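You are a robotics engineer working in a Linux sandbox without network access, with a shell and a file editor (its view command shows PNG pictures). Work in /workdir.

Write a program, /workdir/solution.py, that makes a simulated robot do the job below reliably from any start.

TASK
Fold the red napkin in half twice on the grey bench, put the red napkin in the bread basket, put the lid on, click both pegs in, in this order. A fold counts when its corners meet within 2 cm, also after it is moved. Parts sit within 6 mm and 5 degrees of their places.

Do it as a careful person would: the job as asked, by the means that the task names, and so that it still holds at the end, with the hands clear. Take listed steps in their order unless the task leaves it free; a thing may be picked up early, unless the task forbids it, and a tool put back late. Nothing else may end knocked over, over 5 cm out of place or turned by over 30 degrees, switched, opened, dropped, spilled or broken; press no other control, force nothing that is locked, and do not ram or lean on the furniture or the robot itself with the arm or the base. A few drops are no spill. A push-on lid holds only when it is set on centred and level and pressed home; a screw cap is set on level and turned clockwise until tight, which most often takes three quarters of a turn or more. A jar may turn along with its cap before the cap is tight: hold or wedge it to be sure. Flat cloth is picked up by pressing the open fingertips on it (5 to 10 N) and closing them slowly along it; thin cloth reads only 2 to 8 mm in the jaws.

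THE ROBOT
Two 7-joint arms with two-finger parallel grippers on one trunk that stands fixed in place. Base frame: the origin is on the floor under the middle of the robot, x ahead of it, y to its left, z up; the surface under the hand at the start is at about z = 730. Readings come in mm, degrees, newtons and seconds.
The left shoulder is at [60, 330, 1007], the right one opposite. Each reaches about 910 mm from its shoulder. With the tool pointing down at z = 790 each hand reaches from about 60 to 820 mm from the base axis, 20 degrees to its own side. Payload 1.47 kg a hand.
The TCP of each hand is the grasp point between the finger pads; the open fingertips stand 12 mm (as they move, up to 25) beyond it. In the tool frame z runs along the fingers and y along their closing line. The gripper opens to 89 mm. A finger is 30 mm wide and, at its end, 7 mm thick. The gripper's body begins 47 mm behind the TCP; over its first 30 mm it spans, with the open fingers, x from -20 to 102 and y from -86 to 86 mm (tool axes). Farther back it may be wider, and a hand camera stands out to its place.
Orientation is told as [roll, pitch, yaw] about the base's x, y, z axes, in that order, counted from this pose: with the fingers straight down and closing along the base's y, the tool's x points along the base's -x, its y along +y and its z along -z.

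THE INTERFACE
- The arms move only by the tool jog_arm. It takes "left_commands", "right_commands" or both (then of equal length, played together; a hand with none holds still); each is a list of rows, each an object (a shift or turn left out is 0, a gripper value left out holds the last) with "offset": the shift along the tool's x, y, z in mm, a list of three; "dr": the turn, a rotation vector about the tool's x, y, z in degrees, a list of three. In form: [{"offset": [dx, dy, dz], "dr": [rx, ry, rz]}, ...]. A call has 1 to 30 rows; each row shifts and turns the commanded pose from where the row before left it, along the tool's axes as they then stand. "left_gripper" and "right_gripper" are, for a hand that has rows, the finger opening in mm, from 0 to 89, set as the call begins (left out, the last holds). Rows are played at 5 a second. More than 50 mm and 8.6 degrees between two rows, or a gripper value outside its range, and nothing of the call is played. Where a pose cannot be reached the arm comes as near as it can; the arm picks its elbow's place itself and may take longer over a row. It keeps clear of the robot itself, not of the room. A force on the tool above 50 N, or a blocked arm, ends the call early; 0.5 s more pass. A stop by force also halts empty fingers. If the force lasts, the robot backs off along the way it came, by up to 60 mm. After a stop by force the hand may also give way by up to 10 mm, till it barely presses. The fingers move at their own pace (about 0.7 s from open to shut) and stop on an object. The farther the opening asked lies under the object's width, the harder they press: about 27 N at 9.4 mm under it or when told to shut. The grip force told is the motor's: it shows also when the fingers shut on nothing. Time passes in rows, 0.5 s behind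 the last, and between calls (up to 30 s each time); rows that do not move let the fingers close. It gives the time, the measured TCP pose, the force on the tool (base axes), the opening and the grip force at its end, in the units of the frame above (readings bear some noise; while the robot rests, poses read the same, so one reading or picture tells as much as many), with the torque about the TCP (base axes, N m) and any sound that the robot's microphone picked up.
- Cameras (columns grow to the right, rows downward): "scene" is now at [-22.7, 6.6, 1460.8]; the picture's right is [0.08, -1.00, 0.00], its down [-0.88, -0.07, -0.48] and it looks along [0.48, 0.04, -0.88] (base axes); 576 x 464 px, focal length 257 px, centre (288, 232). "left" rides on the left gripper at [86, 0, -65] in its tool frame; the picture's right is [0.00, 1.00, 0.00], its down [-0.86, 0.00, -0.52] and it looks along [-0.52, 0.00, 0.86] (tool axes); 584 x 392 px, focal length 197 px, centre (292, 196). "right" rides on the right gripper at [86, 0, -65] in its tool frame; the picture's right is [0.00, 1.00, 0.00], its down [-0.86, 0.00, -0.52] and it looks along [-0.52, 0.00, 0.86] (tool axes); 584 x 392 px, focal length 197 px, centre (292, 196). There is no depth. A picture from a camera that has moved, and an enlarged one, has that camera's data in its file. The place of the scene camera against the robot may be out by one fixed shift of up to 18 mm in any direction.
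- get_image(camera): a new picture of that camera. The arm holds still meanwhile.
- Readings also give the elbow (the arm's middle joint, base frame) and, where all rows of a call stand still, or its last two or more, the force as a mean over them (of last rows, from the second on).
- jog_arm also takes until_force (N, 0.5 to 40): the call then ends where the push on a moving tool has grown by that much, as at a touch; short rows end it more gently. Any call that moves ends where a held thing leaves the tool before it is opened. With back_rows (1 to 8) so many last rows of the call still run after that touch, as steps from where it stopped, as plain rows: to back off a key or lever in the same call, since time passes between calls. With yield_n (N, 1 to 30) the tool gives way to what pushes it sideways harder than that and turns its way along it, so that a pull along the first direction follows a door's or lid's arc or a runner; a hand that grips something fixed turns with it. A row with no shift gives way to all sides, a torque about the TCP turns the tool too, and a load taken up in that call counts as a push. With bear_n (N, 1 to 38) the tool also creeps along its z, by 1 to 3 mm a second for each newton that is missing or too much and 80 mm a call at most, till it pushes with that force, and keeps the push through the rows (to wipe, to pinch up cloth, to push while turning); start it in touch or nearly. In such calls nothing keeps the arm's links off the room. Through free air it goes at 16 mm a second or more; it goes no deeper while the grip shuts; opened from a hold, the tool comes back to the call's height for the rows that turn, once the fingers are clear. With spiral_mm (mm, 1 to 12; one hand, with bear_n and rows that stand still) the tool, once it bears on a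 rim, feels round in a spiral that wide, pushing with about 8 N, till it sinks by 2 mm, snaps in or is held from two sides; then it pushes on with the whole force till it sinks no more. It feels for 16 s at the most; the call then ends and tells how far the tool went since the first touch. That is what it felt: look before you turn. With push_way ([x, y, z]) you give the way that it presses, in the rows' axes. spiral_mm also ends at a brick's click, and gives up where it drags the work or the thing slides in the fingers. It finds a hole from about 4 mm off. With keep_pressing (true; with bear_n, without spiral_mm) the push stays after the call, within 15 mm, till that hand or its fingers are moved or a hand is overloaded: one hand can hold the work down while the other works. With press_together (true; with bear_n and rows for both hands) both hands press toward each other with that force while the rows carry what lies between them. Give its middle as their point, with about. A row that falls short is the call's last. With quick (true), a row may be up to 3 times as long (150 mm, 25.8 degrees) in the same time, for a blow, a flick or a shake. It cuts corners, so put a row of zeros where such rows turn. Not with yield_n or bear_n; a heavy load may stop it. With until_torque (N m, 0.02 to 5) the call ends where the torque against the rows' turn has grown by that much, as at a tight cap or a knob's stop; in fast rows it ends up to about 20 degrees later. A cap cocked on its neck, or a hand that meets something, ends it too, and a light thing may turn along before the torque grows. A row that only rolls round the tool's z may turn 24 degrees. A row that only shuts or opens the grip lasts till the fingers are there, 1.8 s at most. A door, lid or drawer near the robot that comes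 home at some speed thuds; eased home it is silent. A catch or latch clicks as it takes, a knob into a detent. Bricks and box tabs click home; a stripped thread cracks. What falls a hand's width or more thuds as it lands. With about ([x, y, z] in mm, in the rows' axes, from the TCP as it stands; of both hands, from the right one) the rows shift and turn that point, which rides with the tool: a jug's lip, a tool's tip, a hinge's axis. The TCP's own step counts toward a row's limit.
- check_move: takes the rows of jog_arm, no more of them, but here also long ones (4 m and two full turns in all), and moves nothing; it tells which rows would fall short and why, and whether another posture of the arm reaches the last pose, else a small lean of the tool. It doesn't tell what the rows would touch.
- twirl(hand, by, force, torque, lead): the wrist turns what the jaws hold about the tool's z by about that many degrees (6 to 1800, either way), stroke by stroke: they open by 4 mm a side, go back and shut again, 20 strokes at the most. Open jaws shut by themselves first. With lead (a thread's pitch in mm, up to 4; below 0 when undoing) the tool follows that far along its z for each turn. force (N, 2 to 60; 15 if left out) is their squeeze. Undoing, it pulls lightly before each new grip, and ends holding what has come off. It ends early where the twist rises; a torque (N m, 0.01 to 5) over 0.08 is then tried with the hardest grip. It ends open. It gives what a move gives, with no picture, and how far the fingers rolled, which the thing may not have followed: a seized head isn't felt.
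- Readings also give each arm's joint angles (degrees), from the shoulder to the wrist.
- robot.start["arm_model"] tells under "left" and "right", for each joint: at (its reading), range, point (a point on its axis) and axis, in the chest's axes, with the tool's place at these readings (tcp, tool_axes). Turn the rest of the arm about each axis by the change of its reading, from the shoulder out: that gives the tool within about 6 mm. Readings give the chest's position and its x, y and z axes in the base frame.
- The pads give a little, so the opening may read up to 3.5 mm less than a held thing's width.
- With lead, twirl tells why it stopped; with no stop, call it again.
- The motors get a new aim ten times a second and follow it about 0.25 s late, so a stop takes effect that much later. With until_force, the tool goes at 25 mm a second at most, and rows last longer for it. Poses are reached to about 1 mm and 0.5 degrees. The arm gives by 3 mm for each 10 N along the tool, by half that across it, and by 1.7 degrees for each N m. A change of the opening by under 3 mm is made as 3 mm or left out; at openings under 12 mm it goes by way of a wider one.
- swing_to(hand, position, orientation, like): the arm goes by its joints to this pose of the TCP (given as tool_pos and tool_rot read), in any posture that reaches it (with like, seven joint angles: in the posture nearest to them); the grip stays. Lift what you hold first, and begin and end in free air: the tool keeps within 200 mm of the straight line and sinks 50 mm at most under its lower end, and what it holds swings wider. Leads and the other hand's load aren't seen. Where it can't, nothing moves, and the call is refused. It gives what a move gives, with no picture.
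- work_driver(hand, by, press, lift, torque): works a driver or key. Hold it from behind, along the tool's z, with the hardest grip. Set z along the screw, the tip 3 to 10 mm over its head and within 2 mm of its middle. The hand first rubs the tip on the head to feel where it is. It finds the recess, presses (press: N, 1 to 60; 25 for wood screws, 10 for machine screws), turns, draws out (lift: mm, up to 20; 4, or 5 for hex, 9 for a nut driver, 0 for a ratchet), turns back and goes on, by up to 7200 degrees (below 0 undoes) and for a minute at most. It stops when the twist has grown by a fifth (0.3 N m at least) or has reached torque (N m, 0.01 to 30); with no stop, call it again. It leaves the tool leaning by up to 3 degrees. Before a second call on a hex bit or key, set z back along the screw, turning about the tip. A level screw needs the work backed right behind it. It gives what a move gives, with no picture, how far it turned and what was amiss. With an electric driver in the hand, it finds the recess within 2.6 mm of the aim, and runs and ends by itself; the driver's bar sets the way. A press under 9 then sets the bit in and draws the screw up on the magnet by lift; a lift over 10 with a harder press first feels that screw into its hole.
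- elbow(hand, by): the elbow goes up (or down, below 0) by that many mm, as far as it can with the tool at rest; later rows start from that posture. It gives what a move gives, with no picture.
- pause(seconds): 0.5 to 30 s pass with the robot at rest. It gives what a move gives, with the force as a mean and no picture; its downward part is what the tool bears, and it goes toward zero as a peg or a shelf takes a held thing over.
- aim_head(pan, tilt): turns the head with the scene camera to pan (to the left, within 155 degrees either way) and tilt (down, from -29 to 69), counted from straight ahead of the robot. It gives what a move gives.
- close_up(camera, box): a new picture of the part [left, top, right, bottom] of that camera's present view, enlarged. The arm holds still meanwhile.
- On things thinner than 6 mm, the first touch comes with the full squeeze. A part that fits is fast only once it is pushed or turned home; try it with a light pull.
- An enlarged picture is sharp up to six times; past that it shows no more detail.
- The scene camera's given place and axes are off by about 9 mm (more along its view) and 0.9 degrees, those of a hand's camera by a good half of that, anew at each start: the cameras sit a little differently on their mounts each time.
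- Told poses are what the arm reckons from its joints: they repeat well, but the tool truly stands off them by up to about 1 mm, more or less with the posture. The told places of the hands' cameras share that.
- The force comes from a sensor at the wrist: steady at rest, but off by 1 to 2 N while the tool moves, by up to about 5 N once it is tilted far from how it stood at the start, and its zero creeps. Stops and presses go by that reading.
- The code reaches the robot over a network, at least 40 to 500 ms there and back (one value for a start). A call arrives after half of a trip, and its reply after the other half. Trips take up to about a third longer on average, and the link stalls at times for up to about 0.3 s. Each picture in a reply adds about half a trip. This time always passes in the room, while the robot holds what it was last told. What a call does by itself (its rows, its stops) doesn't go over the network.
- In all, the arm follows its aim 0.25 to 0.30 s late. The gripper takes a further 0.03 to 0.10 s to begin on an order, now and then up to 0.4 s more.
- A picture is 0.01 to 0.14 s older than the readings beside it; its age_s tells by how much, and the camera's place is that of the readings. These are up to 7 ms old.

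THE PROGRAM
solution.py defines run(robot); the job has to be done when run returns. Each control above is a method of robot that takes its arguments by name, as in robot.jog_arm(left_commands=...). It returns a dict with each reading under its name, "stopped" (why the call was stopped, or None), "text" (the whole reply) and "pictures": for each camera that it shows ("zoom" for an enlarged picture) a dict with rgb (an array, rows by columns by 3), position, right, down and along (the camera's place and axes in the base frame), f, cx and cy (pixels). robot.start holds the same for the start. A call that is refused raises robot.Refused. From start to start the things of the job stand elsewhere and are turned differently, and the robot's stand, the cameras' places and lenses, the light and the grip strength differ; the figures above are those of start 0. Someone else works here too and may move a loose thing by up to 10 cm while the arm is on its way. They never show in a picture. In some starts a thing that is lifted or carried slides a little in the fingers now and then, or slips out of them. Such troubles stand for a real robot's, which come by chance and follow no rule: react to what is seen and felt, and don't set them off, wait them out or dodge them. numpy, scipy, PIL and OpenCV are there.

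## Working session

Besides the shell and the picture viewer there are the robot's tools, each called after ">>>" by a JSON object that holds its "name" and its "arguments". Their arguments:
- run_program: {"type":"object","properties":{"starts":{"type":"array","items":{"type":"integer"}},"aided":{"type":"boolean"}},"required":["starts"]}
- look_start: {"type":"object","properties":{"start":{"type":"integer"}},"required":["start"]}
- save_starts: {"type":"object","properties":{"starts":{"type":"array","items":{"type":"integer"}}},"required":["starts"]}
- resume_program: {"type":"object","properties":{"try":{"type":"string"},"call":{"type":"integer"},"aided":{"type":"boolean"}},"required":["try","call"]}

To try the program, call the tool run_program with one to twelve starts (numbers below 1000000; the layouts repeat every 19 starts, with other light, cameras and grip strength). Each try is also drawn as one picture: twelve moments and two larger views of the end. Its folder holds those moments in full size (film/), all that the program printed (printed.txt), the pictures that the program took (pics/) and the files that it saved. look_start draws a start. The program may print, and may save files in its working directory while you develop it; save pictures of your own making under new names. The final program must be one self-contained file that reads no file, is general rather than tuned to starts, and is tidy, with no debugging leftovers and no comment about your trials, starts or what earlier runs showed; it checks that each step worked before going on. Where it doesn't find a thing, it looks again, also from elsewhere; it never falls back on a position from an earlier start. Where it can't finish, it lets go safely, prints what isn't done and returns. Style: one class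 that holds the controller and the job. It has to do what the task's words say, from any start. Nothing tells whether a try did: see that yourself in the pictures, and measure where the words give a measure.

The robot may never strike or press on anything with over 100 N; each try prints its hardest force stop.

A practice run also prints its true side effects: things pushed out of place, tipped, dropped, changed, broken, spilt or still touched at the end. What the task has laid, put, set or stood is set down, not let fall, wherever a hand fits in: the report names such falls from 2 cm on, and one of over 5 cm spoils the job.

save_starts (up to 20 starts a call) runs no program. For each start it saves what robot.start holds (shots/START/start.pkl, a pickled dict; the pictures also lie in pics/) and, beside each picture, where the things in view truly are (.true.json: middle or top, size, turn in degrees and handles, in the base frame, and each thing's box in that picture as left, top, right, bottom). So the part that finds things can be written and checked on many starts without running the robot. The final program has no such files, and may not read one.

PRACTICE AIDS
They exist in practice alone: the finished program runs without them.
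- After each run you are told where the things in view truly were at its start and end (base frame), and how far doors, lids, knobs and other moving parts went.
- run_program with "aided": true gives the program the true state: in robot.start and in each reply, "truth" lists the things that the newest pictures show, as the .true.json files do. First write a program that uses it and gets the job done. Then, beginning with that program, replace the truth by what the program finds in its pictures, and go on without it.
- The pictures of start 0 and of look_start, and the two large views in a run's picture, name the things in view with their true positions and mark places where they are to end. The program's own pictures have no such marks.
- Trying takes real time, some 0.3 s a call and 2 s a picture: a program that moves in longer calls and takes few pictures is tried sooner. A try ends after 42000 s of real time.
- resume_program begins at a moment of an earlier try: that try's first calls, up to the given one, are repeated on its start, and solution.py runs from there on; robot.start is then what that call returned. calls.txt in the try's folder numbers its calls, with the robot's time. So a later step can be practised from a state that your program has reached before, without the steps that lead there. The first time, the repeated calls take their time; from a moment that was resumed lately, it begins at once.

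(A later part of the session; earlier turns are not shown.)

```bash
cd /workdir; cat src/f_cloth.py
```

```text
    # ------------------------------------------------------------ room for the napkin

    def plan_zone(self):
        """Choose where the napkin is spread, between the basket and the lid, and the way in which it enters the basket."""
        xy, near = self.bench_grid(4.).xy.reshape(-1, 2), self.wall - BENCH_DEPTH
        right = xy[weave_distance(xy, self.basket) < 0, 1].max()
        left = xy[weave_distance(xy, self.lid) < 0, 1].min()
        x, y = max(near + 185, 370 + near / 2), max(right + 195, min(0, left - 230))
        if self.rack and self.rack.centre[1] - 46 < y + 195:
            y = max(self.rack.centre[1] - 241, (right + self.rack.centre[1] - 46) / 2)
        self.zone = at((x, y))
        entries = [heading(self.basket.yaw + turn) for turn in (0, 90, 180, 270)]
        approach = lambda entry: np.array([self.basket.centre - u * entry + v * across(entry)
                                           for u in range(190, 370, 15) for v in range(-90, 91, 15)])
        self.entry = min(entries, key=lambda entry: norm(approach(entry).mean(0) - self.zone) + self.off_bench(approach(entry)))
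        self.lane = np.vstack([xy[(abs(xy[:, 1] - y) < 205) & (xy[:, 0] < x + 270)][::7], approach(self.entry)[:, :2]])

    def off_bench(self, points):
        """By how much points come too near to the bench's edge or to the wall."""
        return max(0, self.wall - BENCH_DEPTH + 15 - points[:, 0].min(), points[:, 0].max() - self.wall + 15)

    def view_napkin(self):
        """Map the napkin from above, wherever it lies."""
        centre = at(self.heap.mean(0)) if len(self.heap) else self.zone
        for _ in range(3):
            hand = hand_for(centre)
            other = HANDS[hand == 'left']
            self.travel({hand: self.viewpoint(hand, centre, 480), other: self.rest_pose(other)}, settle=2)
            view, grid = self.picture(hand, centre, 245), make_grid(centre, (290, 250), 1.2)
            napkin = map_napkin(view, grid)
            if napkin and napkin.whole:
                self.heap = grid.xy[napkin.mask][::40]
                self.note_pegs(view, grid)
                return napkin
            points = find_napkin(self.picture(hand), self.bench_grid())
            if not len(points):
                break
            centre = at((points.min(0) + points.max(0)) / 2)
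        raise RuntimeError('the napkin is not seen')

    def clear_zone(self, napkin):
        """Move one thing that is in the napkin's way, if there is any. Gives whether there was."""
        if weave_distance(self.lane, self.lid).min() < 0:
            spot = self.free_spot(['left'], 168, lambda xy: np.linalg.norm(xy - self.lid.centre[:2], axis=1), [self.lid], 135, 170)
            if spot is not None:
                self.measure_lid('left')
                self.carry_lid('left', spot)
                return True
        room = lambda peg, points: np.linalg.norm(points - peg.centre[:2], axis=1).min()
        pegs = [peg for peg in self.pegs if room(peg, self.lane) < 35 or room(peg, self.heap) < 50]
        if not pegs:
            return False
        peg = max(pegs, key=lambda peg: room(peg, self.heap))
        if room(peg, self.heap) < 32:
            self.uncover(napkin, peg)
            return True
        hand = 'left' if norm((peg.centre - SHOULDER['left'])[:2]) < 690 or peg.centre[1] > 0 else 'right'
        peg = self.examine(hand, peg)
        if not peg.whole:
            self.lay_peg(hand, peg)
            return True
        spot = self.free_spot([hand], 48, lambda xy: np.linalg.norm(xy - peg.centre[:2], axis=1), [peg], 80, 150)
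        if spot is None:
            raise RuntimeError('there is no room for a peg')
        self.move_peg(hand, peg, spot)
        return True

    def uncover(self, napkin, peg):
        """Lift the napkin off a peg that it touches."""
        away = unit(napkin.centre - at(peg.centre))
        inner = self.heap[np.linalg.norm(self.heap - peg.centre[:2], axis=1) > 55]
        place = at(inner[np.argmin(np.linalg.norm(inner - (peg.centre + 45 * away)[:2], axis=1))])
        hand = 'left' if place[1] > -20 else 'right'
        pose = min((self.cloth_pose(hand, place, bearing(away) + turn) for turn in (0, 180)), key=lambda pose: self.strain(hand, pose, 50))
        self.make_room(hand, place)
        self.pinch({hand: pose}, 50, 8)
        pull = 95 * away
        pull[0] = max(pull[0], min(0, self.wall - BENCH_DEPTH + 150 - place[0]))
        self.go({hand: [shifted(pose, UP * height + share * pull) for height, share in ((60, .25), (60, .9), (25, 1))]}, step=25.)
        self.let_go(hand, 60, 90.)

    # ------------------------------------------------------------ holding cloth

    def cloth_pose(self, hand, place, yaw, leans=(), uneven=2.):
        """A pose with both fingertips about level that leans at least as far as each of leans says."""
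        pose = self.aim(hand, place, yaw, 50, uneven)
        lean = pose.lean
        for least in leans:
            lean = lean + max(0, norm(least) - lean @ unit(least)) * unit(least)
        return make_pose(place, pose.yaw, lean)

    def press(self, poses, opening, force):
        """Set the fingertips on the napkin and bear on it."""
        low = {hand: skimming(pose, opening, 2) for hand, pose in poses.items()}
        self.travel({hand: shifted(pose, UP * 22) for hand, pose in low.items()}, grip=opening, height=95.)
        self.move(low, step=6., until_force=force)
        for _ in range(5):
            self.hold(poses, 2, bear_n=force)
            if all(self.force(hand)[2] > force / 2 for hand in poses):
                break

    def pinch(self, poses, opening, force):
        """Press the open fingertips on the napkin and close them along it."""
        self.press(poses, opening, force)
        if self.hold(poses, 1, grip=0, bear_n=force, limit=True):
            self.hold(poses, 1, grip=0, bear_n=force)
        self.taken.update(poses)
        self.move({hand: shifted(self.pose(hand), UP * 12) for hand in poses})
        if not all(.6 < self.opening(hand) < 17 for hand in poses):
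            raise RuntimeError('the napkin was not caught')

    def pair_poses(self, centre, height, gap, askew, turn=0., pitch=0., uneven=40.):
        """Both hands side by side about centre, facing along turn, the fingers pitched that way.

        They close across the line between them, cameras outside, but for the turn that askew gives for each.
        """
        ways = {hand: -SIDE[hand] * heading(turn + 90) for hand in HANDS}
        return {hand: self.cloth_pose(hand, at(centre - way * gap / 2, height), bearing(way) + askew[hand],
                                      [lean_apart(gap) * way, pitch * heading(turn)], uneven) for hand, way in ways.items()}

    def both(self, stations, **options):
        """Take both hands through pairs of poses."""
        self.go({hand: [station[hand] for station in stations] for hand in HANDS}, within=25., **options)

    # ------------------------------------------------------------ spreading the napkin

    def pair_grips(self, holds, inset):
        """Ways for both hands to take two holds, so far inside the edge, with their costs."""
        places = [hold.place if hold.inward is None else hold.place + 20 * hold.corner * hold.way + inset * hold.inward for hold in holds]
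        line = places[0] - places[1]
        turn, gap = wrap(bearing(line) - 90), norm(line)
        if abs(turn) > 105 or min(place[0] for place in places) < self.wall - BENCH_DEPTH + 15:
            return
        for flipped in [()] + [('left',), ('right',)] * (gap > 225) + [HANDS] * (gap > 290):
            cost, poses, turned = .2 * max(0, abs(turn) - 55) + 3 * len(flipped), {}, {}
            for hand, hold, place in zip(HANDS, holds, places):
                turned[hand] = -SIDE[hand] * 180 * (hand in flipped)
                square, middle = 180 + SIDE[hand] * 90 + turn, bearing(outward(hand, place)) + 180
                bent, most = wrap(bearing(hold.way) - square), np.clip(gap - 110, 15, 65)
                yaw = np.clip(square + np.clip(bent, -most, most) + turned[hand], middle - 160, middle + 160)
                poses[hand] = self.cloth_pose(hand, place, yaw, [lean_apart(gap) * heading(yaw - turned[hand])])
                cost += .5 * abs(square + bent + turned[hand] - yaw) + self.strain(hand, shifted(poses[hand], UP * 3), 50)
                cost += 3 * max(0, abs(square - turn + turned[hand] - 180 + SIDE[hand] * 30) - 160)
            left, right = (hull(poses[hand], 50) @ unit(line) for hand in HANDS)
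            cost += 5 * max(0, 10 - left.min() + right.max())
            spare = sum(20 if hold.corner else 17 for hold in holds)
            yield cost, SimpleNamespace(poses=poses, askew=turned, reach=NAPKIN - 4 - spare, edge=holds[0].inward is not None)

    def choose_holds(self, napkin, inset, side):
        """The best grip to lift the napkin with, if any, and the way along x to lay it with the same face down.

        Holds toward side are preferred, and an edge that led the last time is passed over. Chance helps after many passes.
        """
        choices, pairs = [], [(merit + .5 * ((a.place + b.place) / 2 - napkin.centre) @ side, (a, b)) for merit, (a, b) in find_holds(napkin)]
        for merit, holds in sorted(pairs, key=lambda pair: -pair[0])[:25]:
            merit += 20 * (self.passes > 4) * self.chance.random()
            for a, b in (holds, holds[::-1]):
                way = 1 if (napkin.centre - a.place) @ across(a.place - b.place) > 0 else -1
                again = way == self.way and unit(a.place - b.place)[1] > .8
                choices += [(merit - cost - 25 * again, grip, way) for cost, grip in self.pair_grips((a, b), inset)]
        return max(choices, key=lambda choice: choice[0])[1:] if choices else (None, 0)

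    def spread(self, napkin, side=(0, 0, 0), top_only=False, flip=False):
        """Lift the napkin with both hands, draw it taut and lay it out with a long drag.

        A pinch astride the edge takes all layers there; one that is set inside it takes only the top layer.
        """
        inset, opening = (26, 36) if top_only else (10, 50)
        grip, way = self.choose_holds(napkin, inset, side)
        self.passes += 1
        if grip is None:
            return self.fetch_napkin(napkin)
        gap = norm(grip.poses['left'].tip - grip.poses['right'].tip)
        pair = lambda x, height, gap: self.pair_poses(vec(x, self.zone[1], 0), height, gap, grip.askew)
        length, far = NAPKIN - 10 + 35 * (gap < 230), min(790, self.wall - 110)
        near = self.wall - BENCH_DEPTH + (20 + inset if grip.edge and gap > 270 else 150)
        way = 1 if far - near < NAPKIN - 30 else -way if flip else way
        end = max(self.zone[0] + (190 if grip.edge else 150) * way, near)
        start, top = np.clip(end - way * (length + 70), 270, far), length + 20
        self.pinch(grip.poses, opening, 8)
        lifted = pair(start, top, gap)
        stations = [{hand: self.hover(hand, self.pose(hand), 50, 0) for hand in HANDS}]
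        for share in (.25, .5, .75):
            stations.append({hand: self.hover(hand, between(stations[0][hand], lifted[hand], share), 0, 0) for hand in HANDS})
            apart = stations[-1]['left'].tip - stations[-1]['right'].tip
            for hand in HANDS:
                stations[-1][hand].tip += SIDE[hand] * (gap * unit(apart) - apart) / 2
        self.heap, self.way = self.zone[None, :2], way
        self.both(stations + [lifted], step=35.)
        if gap < grip.reach - 8 and all(self.opening(hand) > .6 for hand in HANDS):
            self.move(pair(start, top, grip.reach + 6), step=10., until_force=3.5)
            gap = min(norm(self.pose('left').tip - self.pose('right').tip) - 3, grip.reach)
        else:
            self.hold(HANDS, 4)
        path = (start + way * 50, top - 35), (start + way * (top - 60), 45), (end, 14)
        self.both([pair(x, height, gap) for x, height in path], step=35.)
        self.hold(HANDS, 1, grip=60)
        self.both([pair(end + way * 10, 70, gap)])
        self.fresh = True

    def smooth(self, napkin, way):
        """Press on one edge of the napkin and draw it that way along x, which rolls out what lies folded under it."""
        inner = napkin.grid.xy[morph(napkin.mask, cv2.MORPH_ERODE, 14 / napkin.grid.step)]
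        ends = {hand: inner[np.argmax(inner @ vec(way, SIDE[hand] * .5))] for hand in HANDS}
        line = ends['left'] - ends['right']
        places = {hand: inner[np.argmin(np.linalg.norm(inner - ends[hand] + SIDE[hand] * .12 * line - vec(5 * way, 0), axis=1))] for hand in HANDS}
        line, middle = at(places['left']) - at(places['right']), at(places['left'] + places['right']) * vec(.5, .5, 1)
        goal = middle + vec(100 * way, np.clip(self.zone[1] - napkin.centre[1], -20, 20), 0)
        goal[0] = np.clip(goal[0], max(self.wall - BENCH_DEPTH + 20, 290), min(self.wall - 100, 830))
        pair = lambda middle, line: self.pair_poses(middle, 0, norm(line), dict.fromkeys(HANDS, 0), bearing(line) - 90)
        first, last = pair(middle, line), pair(goal, norm(line) * unit(line * vec(.4, 1, 0)))
        if line[1] < 130 or abs(line[0]) > 90 or any(self.strain(hand, poses[hand], 0) > 30 for poses in (first, last) for hand in HANDS):
            return
        self.press(first, 0, 4)
        self.move({hand: shifted(self.pose(hand), last[hand].tip - first[hand].tip) for hand in HANDS}, step=12., bear_n=4)
        self.go({hand: self.hover(hand, self.pose(hand), 50, 0) for hand in HANDS}, within=25.)
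        self.heap = self.zone[None, :2]

    def curl(self, napkin, out):
        """How high the spread napkin's corner that points along out stands, judged by a second, slanting look."""
        tip = farthest(napkin, out)
        over = tip - 210 * out
        hand = hand_for(over)
        yaw = min((bearing(out) + 90, bearing(out) - 90), key=lambda yaw: wrist_yaw(hand, over, yaw)[1])
        self.make_room(hand, over + vec(0, -SIDE[hand] * 100, 0))
        self.travel({hand: self.viewpoint(hand, over, 190, yaw, 20.)}, settle=2)
        view = self.picture(hand, tip, 80)
        slanted = map_napkin(view, make_grid(tip - 25 * out, 90, 1.2))
        if slanted is None:
            raise RuntimeError("the napkin's corner is not seen")
        slopes = [(tip - place) @ out / (place[2] - BENCH_Z) for place in (view.place, napkin.seen_from)]
        return 2 + (farthest(slanted, out) - tip) @ out / (slopes[0] - slopes[1])

    # ------------------------------------------------------------ folding

    def crowding(self, points):
        """How badly cloth at these points would meet things or leave the bench (0: not at all)."""
        return 4 * max(15 - self.clearance(points).min(), self.off_bench(points))

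    def lay_fold(self, poses, wanted, turn, askew, pitch):
        """Lift the napkin by the ridge that both hands hold, and lay both halves down together.

        The fold leads, against the way turn, and the napkin's middle ends near the place wanted.
        """
        def laid(goal, along, height, share=1.):
            return self.pair_poses(goal - along * heading(turn), height, gap, askew, turn, pitch * share)

        def cost(goal):
            stations = laid(goal, -140, 170, .4), laid(goal, -5, 45), laid(goal, end, low), laid(goal, 95, low, .7)
            return (.1 * norm(goal - wanted) + self.crowding(goal + swept)
                    + sum(self.strain(hand, pose, wide) for poses in stations for hand, pose in poses.items()))

        left, right = (at(poses[hand].tip) for hand in HANDS)
        gap, centre, first = norm(left - right), (left + right) / 2, wrap(bearing(left - right) - 90)
        wide, hang, end = 44 - pitch / 3.5, (NAPKIN - RIDGE) / 2, 88 - RIDGE / 2
        low = max(10, 7 + max(BENCH_Z - hull(pose, wide)[:, 2].min() for pose in laid(wanted, end, 0).values()))
        swept = np.array([u * heading(turn) + v * (gap / 2 + 25) * heading(turn + 90)
                          for u in range(-90, 140, 20) for v in np.linspace(-1, 1, 15)])
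        goal = min((wanted + vec(x, y, 0) for x in range(-100, 61, 20) for y in range(-60, 61, 20)), key=cost)
        start = goal + 140 * heading(turn)
        stations = [self.pair_poses(centre + share * (start - centre), hang + 34, gap, askew, first + share * (turn - first))
                    for share in (0, .33, .67, 1)]
        self.heap = goal[None, :2]
        self.both([{hand: shifted(pose, UP * 100) for hand, pose in poses.items()}] + stations, step=25., settle=4)
        self.hanging()
        path = (-135, hang + 14, .4), (-85, hang - 16, .7), (end - 70, 45), (end - 25, max(30, low)), (end, low)
        self.both([laid(goal, *step) for step in path], step=25.)
        self.hold(HANDS, 1, grip=wide)
        self.both([laid(goal, 95, low, .7), laid(goal, 105, 80, .3)], step=20.)

    def hanging(self):
        if min(self.opening(hand) for hand in HANDS) < .6:
            raise RuntimeError('the napkin slipped out')

    def ridge_poses(self, left, right, askew):
        """Both hands closing across the line through two places on the bench."""
        return self.pair_poses((left + right) / 2, 0, norm(left - right), askew, wrap(bearing(left - right) - 90), uneven=2.)

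    def fold_once(self, middles):
        """Pinch up the middle line of the spread napkin and fold it there."""
        askew = {'left': -180, 'right': 0}
        ahead = across(middles['left'].way)
        poses = self.ridge_poses(*(middles[hand].place + 20 * middles[hand].way + 1.5 * ahead for hand in HANDS), askew)
        self.pinch(poses, RIDGE, 8)
        self.lay_fold(poses, self.zone + vec(10, 0, 0), FIRST_FOLD, askew, 0)

    def fold_again(self, napkin):
        """Fold the halved napkin across its middle.

        A pinch takes both layers only where they are joined. So the right hand pinches the fold and draws
        it aside, which raises a ridge in both layers, and the left hand closes on the open end of that ridge.
        """
        centre, way, _ = bounding_box(napkin, FIRST_FOLD)
        u, v = (napkin.outline - centre[:2]) @ way[:2], (napkin.outline - centre[:2]) @ across(way)[:2]
        fold, rim = (np.median(u[(abs(v) < 40) & (side * u > 0)]) for side in (-1, 1))
        askew = dict.fromkeys(HANDS, 0)
        poses = self.ridge_poses(centre + (rim - 27) * way, centre + (fold + 22) * way, askew)
        self.make_room('right', poses['right'].tip)
        self.pinch({'right': poses['right']}, RIDGE, 12)
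        low = {'left': skimming(poses['left'], 0, 14), 'right': shifted(poses['right'], UP * 15)}
        self.travel({'left': shifted(low['left'], UP * 20)}, grip=RIDGE)
        self.both([low, {hand: shifted(pose, -38 * way) for hand, pose in low.items()}], step=10., settle=1)
        self.hold(['left'], 1, grip=0)
        poses = {hand: shifted(pose, -38 * way) for hand, pose in poses.items()}
        self.taken.update(poses)
        self.hanging()
        self.lay_fold(poses, self.zone + vec(85, 0, 0), 0, askew, 40)

    # ------------------------------------------------------------ into the basket, and out of it

    def put_napkin(self, napkin):
        """Pinch up the closed edge of the twice folded napkin, and draw it over a side of the basket into it."""
        centre, way, sizes = bounding_box(napkin, 0)
        out, arm, basket = -across(way), sizes[1] / 2 - 17, self.basket.centre
        self.entry = entry = heading(bearing(self.entry) + wrap(self.basket.yaw - bearing(self.entry), 90))
        place, turn = centre + arm * out, wrap(bearing(entry) - bearing(out))
        yaw = min((bearing(out) + 90, bearing(out) - 90),
                  key=lambda yaw: max(wrist_yaw('right', place, yaw)[1], wrist_yaw('right', basket, yaw + turn)[1]))
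        pick, ready = self.cloth_pose('right', place, yaw), basket - (200 + arm) * entry
        path = [(at(centre + share * (ready - centre) + arm * heading(bearing(out) + share * turn), 20), share * turn, 0)
                for share in np.linspace(0, 1, 7)]
        path += [(at(basket + along * entry, height), turn, lean) for along, height, lean in
                 ((-185, 85, 0), (-110, 95, 0), (-40, 75, 0), (30, 50, 5), (78, 25, 10), (66, 10, 10))]
        stations = [make_pose(tip, pick.yaw + turned, self.cloth_pose('right', tip, yaw + turned, [lean * entry], 40.).lean)
                    for tip, turned, lean in path]
        self.make_room('right', place)
        self.pinch({'right': pick}, 46, 8)
        self.heap = basket[None, :2]
        self.go({'right': stations}, step=22.)
        self.let_go('right', 40, 90.)

    def stowed_miss(self):
        """About how far the corners of the napkin in the basket lie from each other."""
        centre = at(self.basket.centre, 10)
        napkin = map_napkin(self.look('right', centre, 170, 400), make_grid(centre, 190, 1.2), 10.)
        inside = napkin and box_distance(napkin.outline, centre, self.basket.yaw, (BASKET_INNER, BASKET_INNER)).max() < 8
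        return fold_miss(napkin, across(self.entry), 2) if inside else np.inf

    def fetch_napkin(self, napkin):
        """Bring a napkin that lies in or on the basket back to the bench."""
        inner = napkin.grid.xy[morph(napkin.mask, cv2.MORPH_ERODE, 12 / napkin.grid.step)][::7]
        depth = box_distance(inner, self.basket.centre, self.basket.yaw, (BASKET_INNER, BASKET_INNER))
        place = at(inner[np.argmax(np.minimum(abs(depth + 10), 70) - 20 * (depth > 0) + .02 * inner[:, 1])])
        inside = weave_distance(place, self.basket) < 0
        poses = [self.cloth_pose('right', at(place, 4 * inside), self.basket.yaw + turn) for turn in (0, 90, 180, 270)]
        pose = min(poses, key=lambda pose: self.strain('right', shifted(pose, UP * 3), 50, [self.basket] * int(inside))
                   + .1 * wrist_yaw('right', place, pose.yaw)[1])
        self.make_room('right', self.zone + vec(0, 60, 0))
        self.pinch({'right': pose}, 50, 8)
        self.taken['right'] = self.cloth_pose('right', self.zone, pose.yaw)
        stations = [self.hover('right', pose, 150, 0), self.aim('right', at(self.zone + vec(100, -40, 0), 330), pose.yaw),
                    self.aim('right', at(self.zone + vec(60, 0, 0), 200), pose.yaw), self.aim('right', at(self.zone - vec(70, 0, 0), 18), pose.yaw)]
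        self.heap = self.zone[None, :2]
        self.go({'right': stations}, step=30., within=25.)
        self.let_go('right', 60, 90.)
```

```bash
cd /workdir; cat src/g_job.py src/c_cloth.py
```

```text
    # ------------------------------------------------------------ the job

    def advance_napkin(self):
        """Look at the napkin and do what it needs next. Gives whether it lies folded in the basket."""
        self.ease_arms()
        napkin, folds, self.folds = self.view_napkin(), self.folds, 0
        limit = min(17 + self.redone, 21)
        if weave_distance(self.heap, self.basket).min() < -12:
            self.stowed = folds >= 2 and self.stowed_miss() < limit + 2
            if not self.stowed:
                self.redone += 1
                self.fetch_napkin(napkin)
        elif not folds:
            self.prepare_napkin(napkin)
        elif fold_miss(napkin, heading(FIRST_FOLD * (folds == 1)), min(folds, 2)) > limit:
            self.redone += 1
            self.spread(napkin, heading(FIRST_FOLD if folds == 1 else 45), top_only=True)
        elif folds == 1:
            self.folds = 1
            self.fold_again(napkin)
            self.folds = 2
        else:
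            self.folds = 2
            self.locate('right', self.basket)
            self.put_napkin(napkin)
        return self.stowed

    def prepare_napkin(self, napkin):
        """Take one step toward a napkin that lies flat on a clear bench, and fold it once when it does."""
        if self.clear_zone(napkin):
            return
        middles, fresh, self.fresh = find_middle_line(napkin), self.fresh, False
        before, self.area = self.area, napkin.area / NAPKIN ** 2
        if middles:
            top = unit(middles['left'].way + across(middles['left'].way))
            if self.curl(napkin, top) < 11 + 2 * self.flips:
                self.fold_once(middles)
                self.folds, self.passes, self.area, self.way = 1, 0, .5, None
            else:
                self.flips += 1
                self.spread(napkin, top, flip=True)
        elif fresh and self.area > .6:
            self.smooth(napkin, -self.way)
        else:
            self.spread(napkin, top_only=self.area < min(.7, before + .06))

    def put_lid(self):
        """Bring the lid onto the basket, by way of a place that both hands reach. Gives whether it is seated."""
        self.heap = self.lane = np.zeros((0, 2))
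        self.ease_arms()
        if self.lid.level > TAB_TOP:
            self.measure_lid('right')
            self.basket.centre, self.basket.yaw = self.lid.centre, self.lid.yaw
            self.seats = [at(hole, BLOCK_TOP) for hole in self.lid.holes]
            return True
        if norm((self.lid.centre - SHOULDER['right'])[:2]) > 690:
            self.measure_lid('left')
            self.carry_lid('left', self.lid_spot(), self.basket.yaw)
        else:
            if not self.locate('right', self.basket):
                raise RuntimeError("the basket's holes are not seen")
            self.measure_lid('right')
            self.carry_lid('right', self.basket.centre, self.basket.yaw, BLOCK_TOP)
        return False

    def click_peg(self, index):
        """Stand a peg in a hole, unless one stands there, and click it home."""
        self.ease_arms()
        if not (self.mishaps and not self.holding('right') and self.peg_stands(index)):
            self.stand_peg(index)
        self.press_peg(index)
        return True

    def put_back(self, hands):
        """Set down what these hands hold, where they took it, and open them."""
        homes = {hand: self.taken[hand] for hand in hands if hand in self.taken and self.opening(hand) > .6}
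        self.taken = {hand: pose for hand, pose in self.taken.items() if hand not in hands}
        if homes:
            self.travel({hand: shifted(pose, UP * 24) for hand, pose in homes.items()}, height=130.)
            self.move({hand: shifted(pose, UP * 1) for hand, pose in homes.items()}, step=5., until_force=4)
        self.hold(hands, 1, grip={hand: min(max(self.opening(hand) + 18, 40), 89) for hand in hands})
        self.go({hand: self.hover(hand, self.pose(hand), 60, 60) for hand in hands}, step=25., within=40.)

    def recover(self):
        """Empty the hands, but for a peg that is ready for its hole, and map the bench anew."""
        self.peg_ready = self.peg_ready and self.holding('right')
        if self.mount:
            self.put_back(HANDS[:1] if self.peg_ready else HANDS)
            self.rest(*HANDS)
            self.ease_arms()
        else:
            self.calibrate()
            for hand in HANDS:
                self.straighten(hand)
        self.survey((0, -50, 40)[self.mishaps % 3])
        if not self.stowed:
            self.plan_zone()
        self.lost = False

    def work(self, step, rounds):
        """Repeat a step till it says that its part is done, and recover from what goes wrong. Gives whether it is."""
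        self.mishaps = 0
        for _ in range(rounds):
            try:
                if self.lost:
                    self.recover()
                if step():
                    return True
            except (RuntimeError, self.robot.Refused) as trouble:
                print('Trying again:', trouble)
                self.lost, self.mishaps = True, self.mishaps + 1
        return False

    def run(self):
        parts = [('fold the napkin twice and put it in the basket', self.advance_napkin, 90), ('put the lid on', self.put_lid, 14),
                 ('click the first peg in', lambda: self.click_peg(0), 8), ('click the second peg in', lambda: self.click_peg(1), 8)]
        while parts and self.work(*parts[0][1:]):
            parts.pop(0)
        try:
            if parts:
                self.put_back(HANDS)
            self.rest(*HANDS)
        except (RuntimeError, self.robot.Refused) as trouble:
            print('The hands are not drawn back:', trouble)
        print('Not done: ' + '; '.join(part[0] for part in parts) if parts else 'The job is done.')


def run(robot):
    Job(robot).run()


# ---------------------------------------------------------------- reading the napkin

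def map_napkin(view, grid, height=2.):
    """The napkin as a picture shows it, or None: mask, outline (anticlockwise), and redness (1: a red check)."""
    image, seen = top_view(view, grid, height)
    look = colours(image, seen)
    peg = morph(morph(look.peg, cv2.MORPH_OPEN, 6 / grid.step), cv2.MORPH_DILATE, 3 / grid.step)
    red = morph(morph(look.napkin & ~peg, cv2.MORPH_CLOSE, 6 / grid.step), cv2.MORPH_OPEN, 3 / grid.step)
    parts = blobs(red)
    if not parts or parts[0].sum() * grid.step ** 2 < 60 ** 2:
        return None
    redness = look.redness / np.percentile(look.redness[parts[0]], 80)
    mask = parts[0] | (morph(parts[0], cv2.MORPH_DILATE, 6 / grid.step) & (redness > .17) & (look.hue < .42) & ~peg)
    mask = ndimage.binary_fill_holes(morph(mask, cv2.MORPH_CLOSE, 5 / grid.step))
    border = max(cv2.findContours(mask.astype(np.uint8), cv2.RETR_EXTERNAL, cv2.CHAIN_APPROX_NONE)[0], key=len)
    line = ndimage.gaussian_filter1d(grid.origin + border[:, 0, ::-1] * grid.step, 2, axis=0, mode='wrap')
    line = line if cv2.contourArea(line.astype(np.float32), True) > 0 else line[::-1]
    way = np.r_[0, np.cumsum(np.linalg.norm(np.diff(line, axis=0), axis=1))]
    outline = np.column_stack([np.interp(np.arange(0, way[-1]), way, line[:, k]) for k in (0, 1)])
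    return SimpleNamespace(grid=grid, mask=mask, redness=redness, outline=outline, area=mask.sum() * grid.step ** 2,
                           image=image, seen_from=view.place, centre=at(grid.xy[mask].mean(0)), whole=seen[morph(mask, cv2.MORPH_DILATE, 3)].all()
                           and not (mask[[0, -1]].any() or mask[:, [0, -1]].any()))


def bends(outline, span):
    """By how many degrees an outline turns at each point, judged over span to either side (above 0: outward)."""
    before, after = outline - np.roll(outline, span, 0), np.roll(outline, -span, 0) - outline
    return wrap(np.degrees(np.arctan2(after[:, 1], after[:, 0]) - np.arctan2(before[:, 1], before[:, 0])))


def match_check(napkin, origin, way, side, offsets, turns, pattern):
    """Where a piece of the check pattern fits best near origin, its u along way and its v to that side.

    Gives the fit (1 at best), the origin and the way.
    """
    uv, wanted = pattern
    ways = np.array([heading(bearing(way) + turn)[:2] for turn in turns])
    frames = np.stack([ways, side * ways[:, ::-1] * (-1, 1)], 1)
    shifts = np.array([(u, v) for u in offsets[0] for v in offsets[1]])
    values = sample(napkin.grid, napkin.redness, origin[:2] + (shifts[:, None] + uv) @ frames[:, None])
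    values -= values.mean(-1, keepdims=True)
    fit = values @ unit(wanted - wanted.mean()) / (np.linalg.norm(values, axis=-1) + 1e-6)
    turn, shift = np.unravel_index(fit.argmax(), fit.shape)
    return float(fit.max()), at(origin[:2] + shifts[shift] @ frames[turn]), vec(*ways[turn], 0)


def check_pattern(u_range, v_range, corner):
    """Points around the first red check at the napkin's edge or corner, with their redness."""
    u, v = np.meshgrid(np.arange(*u_range, 1.), np.arange(*v_range, 1.), indexing='ij')
    redness = np.where((u % CHECK >= CHECK - STRIPE) | (v % CHECK >= CHECK - STRIPE), .3, 1.)
    redness[(v < 0) | (corner & (u < 0))] = .12
    redness = ndimage.gaussian_filter(redness, 1.5, mode='nearest')
    return np.column_stack([u[::2, ::2].ravel(), v[::2, ::2].ravel()]) + .5, redness[::2, ::2].ravel()


def cream_sign(napkin, origin, way, inward):
    """Above 0 if a cream stripe runs along the edge outside the red check at origin."""
    line = origin + np.arange(5, 25, 2.)[:, None] * way
    band, bench, stripe = (vec(*(np.median(sample(napkin.grid, napkin.image[..., channel], line + depth * inward))
                                 for channel in range(3))) for depth in (-4, -12, 31))
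    return float((band - bench) @ (stripe - bench) / max(norm(stripe - bench) ** 2, 1) - .42)


def find_corners(napkin):
    """The napkin's own corners that lie flat on the bare bench, best first.

    Each has its tip, the ways of its two edges and whether these are cream.
    """
    outline, pattern = napkin.outline, check_pattern((-5, 46), (-5, 46), True)
    bend = bends(outline, 24)
    corners = []
    for k in np.flatnonzero((bend == ndimage.maximum_filter1d(bend, 41, mode='wrap')) & (bend > 55) & (bend < 125)):
        tip = outline[k]
        middle = unit(outline[(k + 24) % len(outline)] - tip) + unit(outline[k - 24] - tip)
        fit, origin, way = match_check(napkin, tip, heading(bearing(middle) - 45), 1, [np.arange(-6, 8, 1.5)] * 2,
                                       range(-15, 16, 3), pattern)
        ways = [way, across(way)]
        creaminess = [cream_sign(napkin, origin, ways[j], ways[1 - j]) for j in (0, 1)]
        cream = [sign > 0 for sign in creaminess]
        tip = origin - STRIPE * (cream[0] * ways[1] + cream[1] * ways[0])
        corners.append(SimpleNamespace(fit=fit, tip=tip, origin=origin, ways=ways, cream=cream, creaminess=creaminess))
    return sorted(corners, key=lambda corner: -corner.fit)


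def follow_edge(napkin, corner, j):
    """The checks along one edge of a corner, as far as that edge lies open.

    Each has a point on the edge, the ways along and inward, and how flat the napkin lies there (1 at best).
    """
    side, rim, inner = 1 - 2 * j, check_pattern((-14, 42), (-10, 22), False), check_pattern((-10, 38), (6, 66), False)
    origin, way, checks = corner.origin, corner.ways[j], []
    for _ in range(9):
        fit, origin, way = match_check(napkin, origin + CHECK * way, way, side, (np.arange(-9, 3.1, 1.5), np.arange(-9, 9.1, 1.5)),
                                       range(-30, 31, 5), rim)
        inward = side * across(way)
        if fit < .6 or sample(napkin.grid, napkin.mask.astype(float), [origin + 14 * way - 12 * inward])[0] > .5:
            break
        flat = match_check(napkin, origin, way, side, [np.arange(-3, 3.1, 1.5)] * 2, range(-12, 13, 3), inner)[0]
        checks.append(SimpleNamespace(point=origin + 14 * way - STRIPE * corner.cream[j] * inward, way=way, inward=inward, flat=flat))
    return checks


def make_hold(place, way, inward=None, corner=False):
    """A place to lift by, the way from it along the held edge to the other hand, and, on a true edge, the way inward."""
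    return SimpleNamespace(place=at(place), way=unit(at(way) - at((0, 0))), inward=inward, corner=corner)


def find_holds(napkin):
    """Pairs of places to lift the napkin by, each with its merit.

    Best are the corners of a whole edge, then a corner and a far point of its edge, then any two ends of the heap.
    """
    def by_corner(corner, j):
        return make_hold(corner.tip, corner.ways[j], corner.ways[1 - j], True)

    corners = [corner for corner in find_corners(napkin) if corner.fit > .76]
    pairs = []
    for corner in corners:
        corner.edges = [follow_edge(napkin, corner, j) for j in (0, 1)]
        for j, checks in enumerate(corner.edges):
            for count, check in enumerate(checks, 1):
                merit = 12 + 7 * count - 2 * sum(other.flat < .45 for other in checks[:count]) + 110 * (min(check.flat, .65) - .5)
                far = make_hold(check.point, -check.way, check.inward)
                pairs.append((merit + 40 * (corner.fit - .8), [by_corner(corner, j), far]))
    for k, a in enumerate(corners):
        for b in corners[:k]:
            ends = [[(norm(one.edges[j][-1].point - other.tip) if len(one.edges[j]) > 7 else 99,
                      -one.ways[j] @ (other.tip - one.tip), j) for j in (0, 1)] for one, other in ((a, b), (b, a))]
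            joined, length = min(min(ends[0])[0], min(ends[1])[0]) < 45, norm(a.tip - b.tip)
            if length < NAPKIN + 12 and (joined or (sum(a.cream) + sum(b.cream)) % 2):
                i, j = (min(end, key=lambda edge: (edge[0] > 45, edge[1]))[2] for end in ends)
                whole = joined and max(len(a.edges[i]), len(b.edges[j])) == 9 and length > NAPKIN - 20
                pairs.append((20 + 15 * joined + 60 * whole + 20 * (a.fit + b.fit), [by_corner(a, i), by_corner(b, j)]))
    outline = napkin.outline
    bend = bends(outline, 30)
    ends = [outline[k] + 24 * across(unit(outline[(k + 30) % len(outline)] - outline[k - 30]))[:2]
            for k in np.flatnonzero((bend == ndimage.maximum_filter1d(bend, 51, mode='wrap')) & (bend > 15))]
    for k, a in enumerate(ends):
        pairs += [(min(norm(a - b), 300) / 12, [make_hold(a, b - a), make_hold(b, a - b)]) for b in ends[:k]]
    return [(merit, holds) for merit, holds in pairs if norm(holds[0].place - holds[1].place) > 105 + 20 * sum(hold.corner for hold in holds)]


def bounding_box(napkin, about):
    """The smallest rectangle around the napkin: its middle, the way of the side nearest to about, and the sizes along and across."""
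    middle, sizes, turn = cv2.minAreaRect(napkin.outline.astype(np.float32))
    way = heading(about + wrap(turn - about, 90))
    return at(middle), way, sizes if abs(way @ heading(turn)) > .5 else sizes[::-1]


def find_middle_line(napkin):
    """If the napkin lies spread out: the middles of two opposite edges, as holds.

    The corners with one cream edge are limp. The line runs so that none of them ends at the bottom of the stack.
    """
    centre, ahead, _ = bounding_box(napkin, 0)
    found = [corner for corner in find_corners(napkin)[::-1] if corner.fit > .74]
    quarter = lambda corner: (np.sign((corner.tip - centre) @ ahead), np.sign((corner.tip - centre) @ across(ahead)))
    if abs(bearing(ahead)) > 25:
        return None
    if sum(np.prod(quarter(corner)) * np.prod(corner.creaminess) for corner in found) < 0:
        ahead = across(ahead)
    corners = {quarter(corner): corner for corner in found}
    if len(corners) < 4 or napkin.area < .965 * NAPKIN ** 2 or any(
            abs(norm(a.tip - b.tip) - NAPKIN / 2 * norm(vec(*p) - q)) > 13 for p, a in corners.items() for q, b in corners.items()):
        return None
    along = {key: int(abs(corner.ways[1] @ ahead) > .7) for key, corner in corners.items()}
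    cream_end = np.sign(sum(key[0] * corner.creaminess[1 - along[key]] for key, corner in corners.items()))
    pattern, middles = check_pattern((-48, 42), (-6, 46), False), {hand: [] for hand in HANDS}
    for key, corner in corners.items():
        j, checks = along[key], follow_edge(napkin, corner, along[key])
        if len(checks) >= 5:
            _, origin, way = match_check(napkin, checks[4].point - 14 * checks[4].way, checks[4].way, 1 - 2 * j,
                                         (np.arange(-3, 3.1, .5), np.arange(-2, 9.)), range(-4, 5), pattern)
            middle = origin - STRIPE * ((key[0] == cream_end) * way + corner.cream[j] * (1 - 2 * j) * across(way))
            middles[HANDS[int(key[1] < 0)]].append(middle)
    if any(not found or norm(found[0] - found[-1]) > 7 for found in middles.values()):
        return None
    middles = {hand: np.mean(found, 0) for hand, found in middles.items()}
    return {hand: make_hold(middles[hand], SIDE[hand] * (middles['right'] - middles['left'])) for hand in HANDS}


def farthest(napkin, way):
    """The point of the napkin's outline that lies farthest that way."""
    return at(napkin.outline[np.argmax(napkin.outline @ way[:2])])


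def fold_miss(napkin, open_way, folds):
    """About how far the corners of a napkin that is folded so many times lie from each other.

    Its open corners point along open_way: to either side of it after one fold, and to its left after two.
    Layers that are out of line widen the outline, and the checks tell where the top layer's corner lies in it.
    """
    centre, way, sizes = bounding_box(napkin, bearing(open_way))
    wanted = vec(NAPKIN / 2, NAPKIN / folds)
    if napkin.area < .9 * sizes[0] * sizes[1] or np.min(sizes - wanted) < -10:
        return np.inf
    pattern, misses = check_pattern((6, 74), (6, 74), False), [2 * norm(np.maximum(sizes - wanted - 4, 0))]
    for side in (1, -1)[:3 - folds]:
        corner, out = centre + (sizes[0] * way + side * sizes[1] * across(way)) / 2, unit(way + side * across(way))
        fit, origin, _ = match_check(napkin, corner, -way, side, [np.arange(-3, 26, 1.5)] * 2, range(-9, 10, 3), pattern)
        misses += [norm(origin - corner) - 4 + 100 * max(0, .7 - fit), (corner - farthest(napkin, out)) @ out - 3]
    return max(misses)
```

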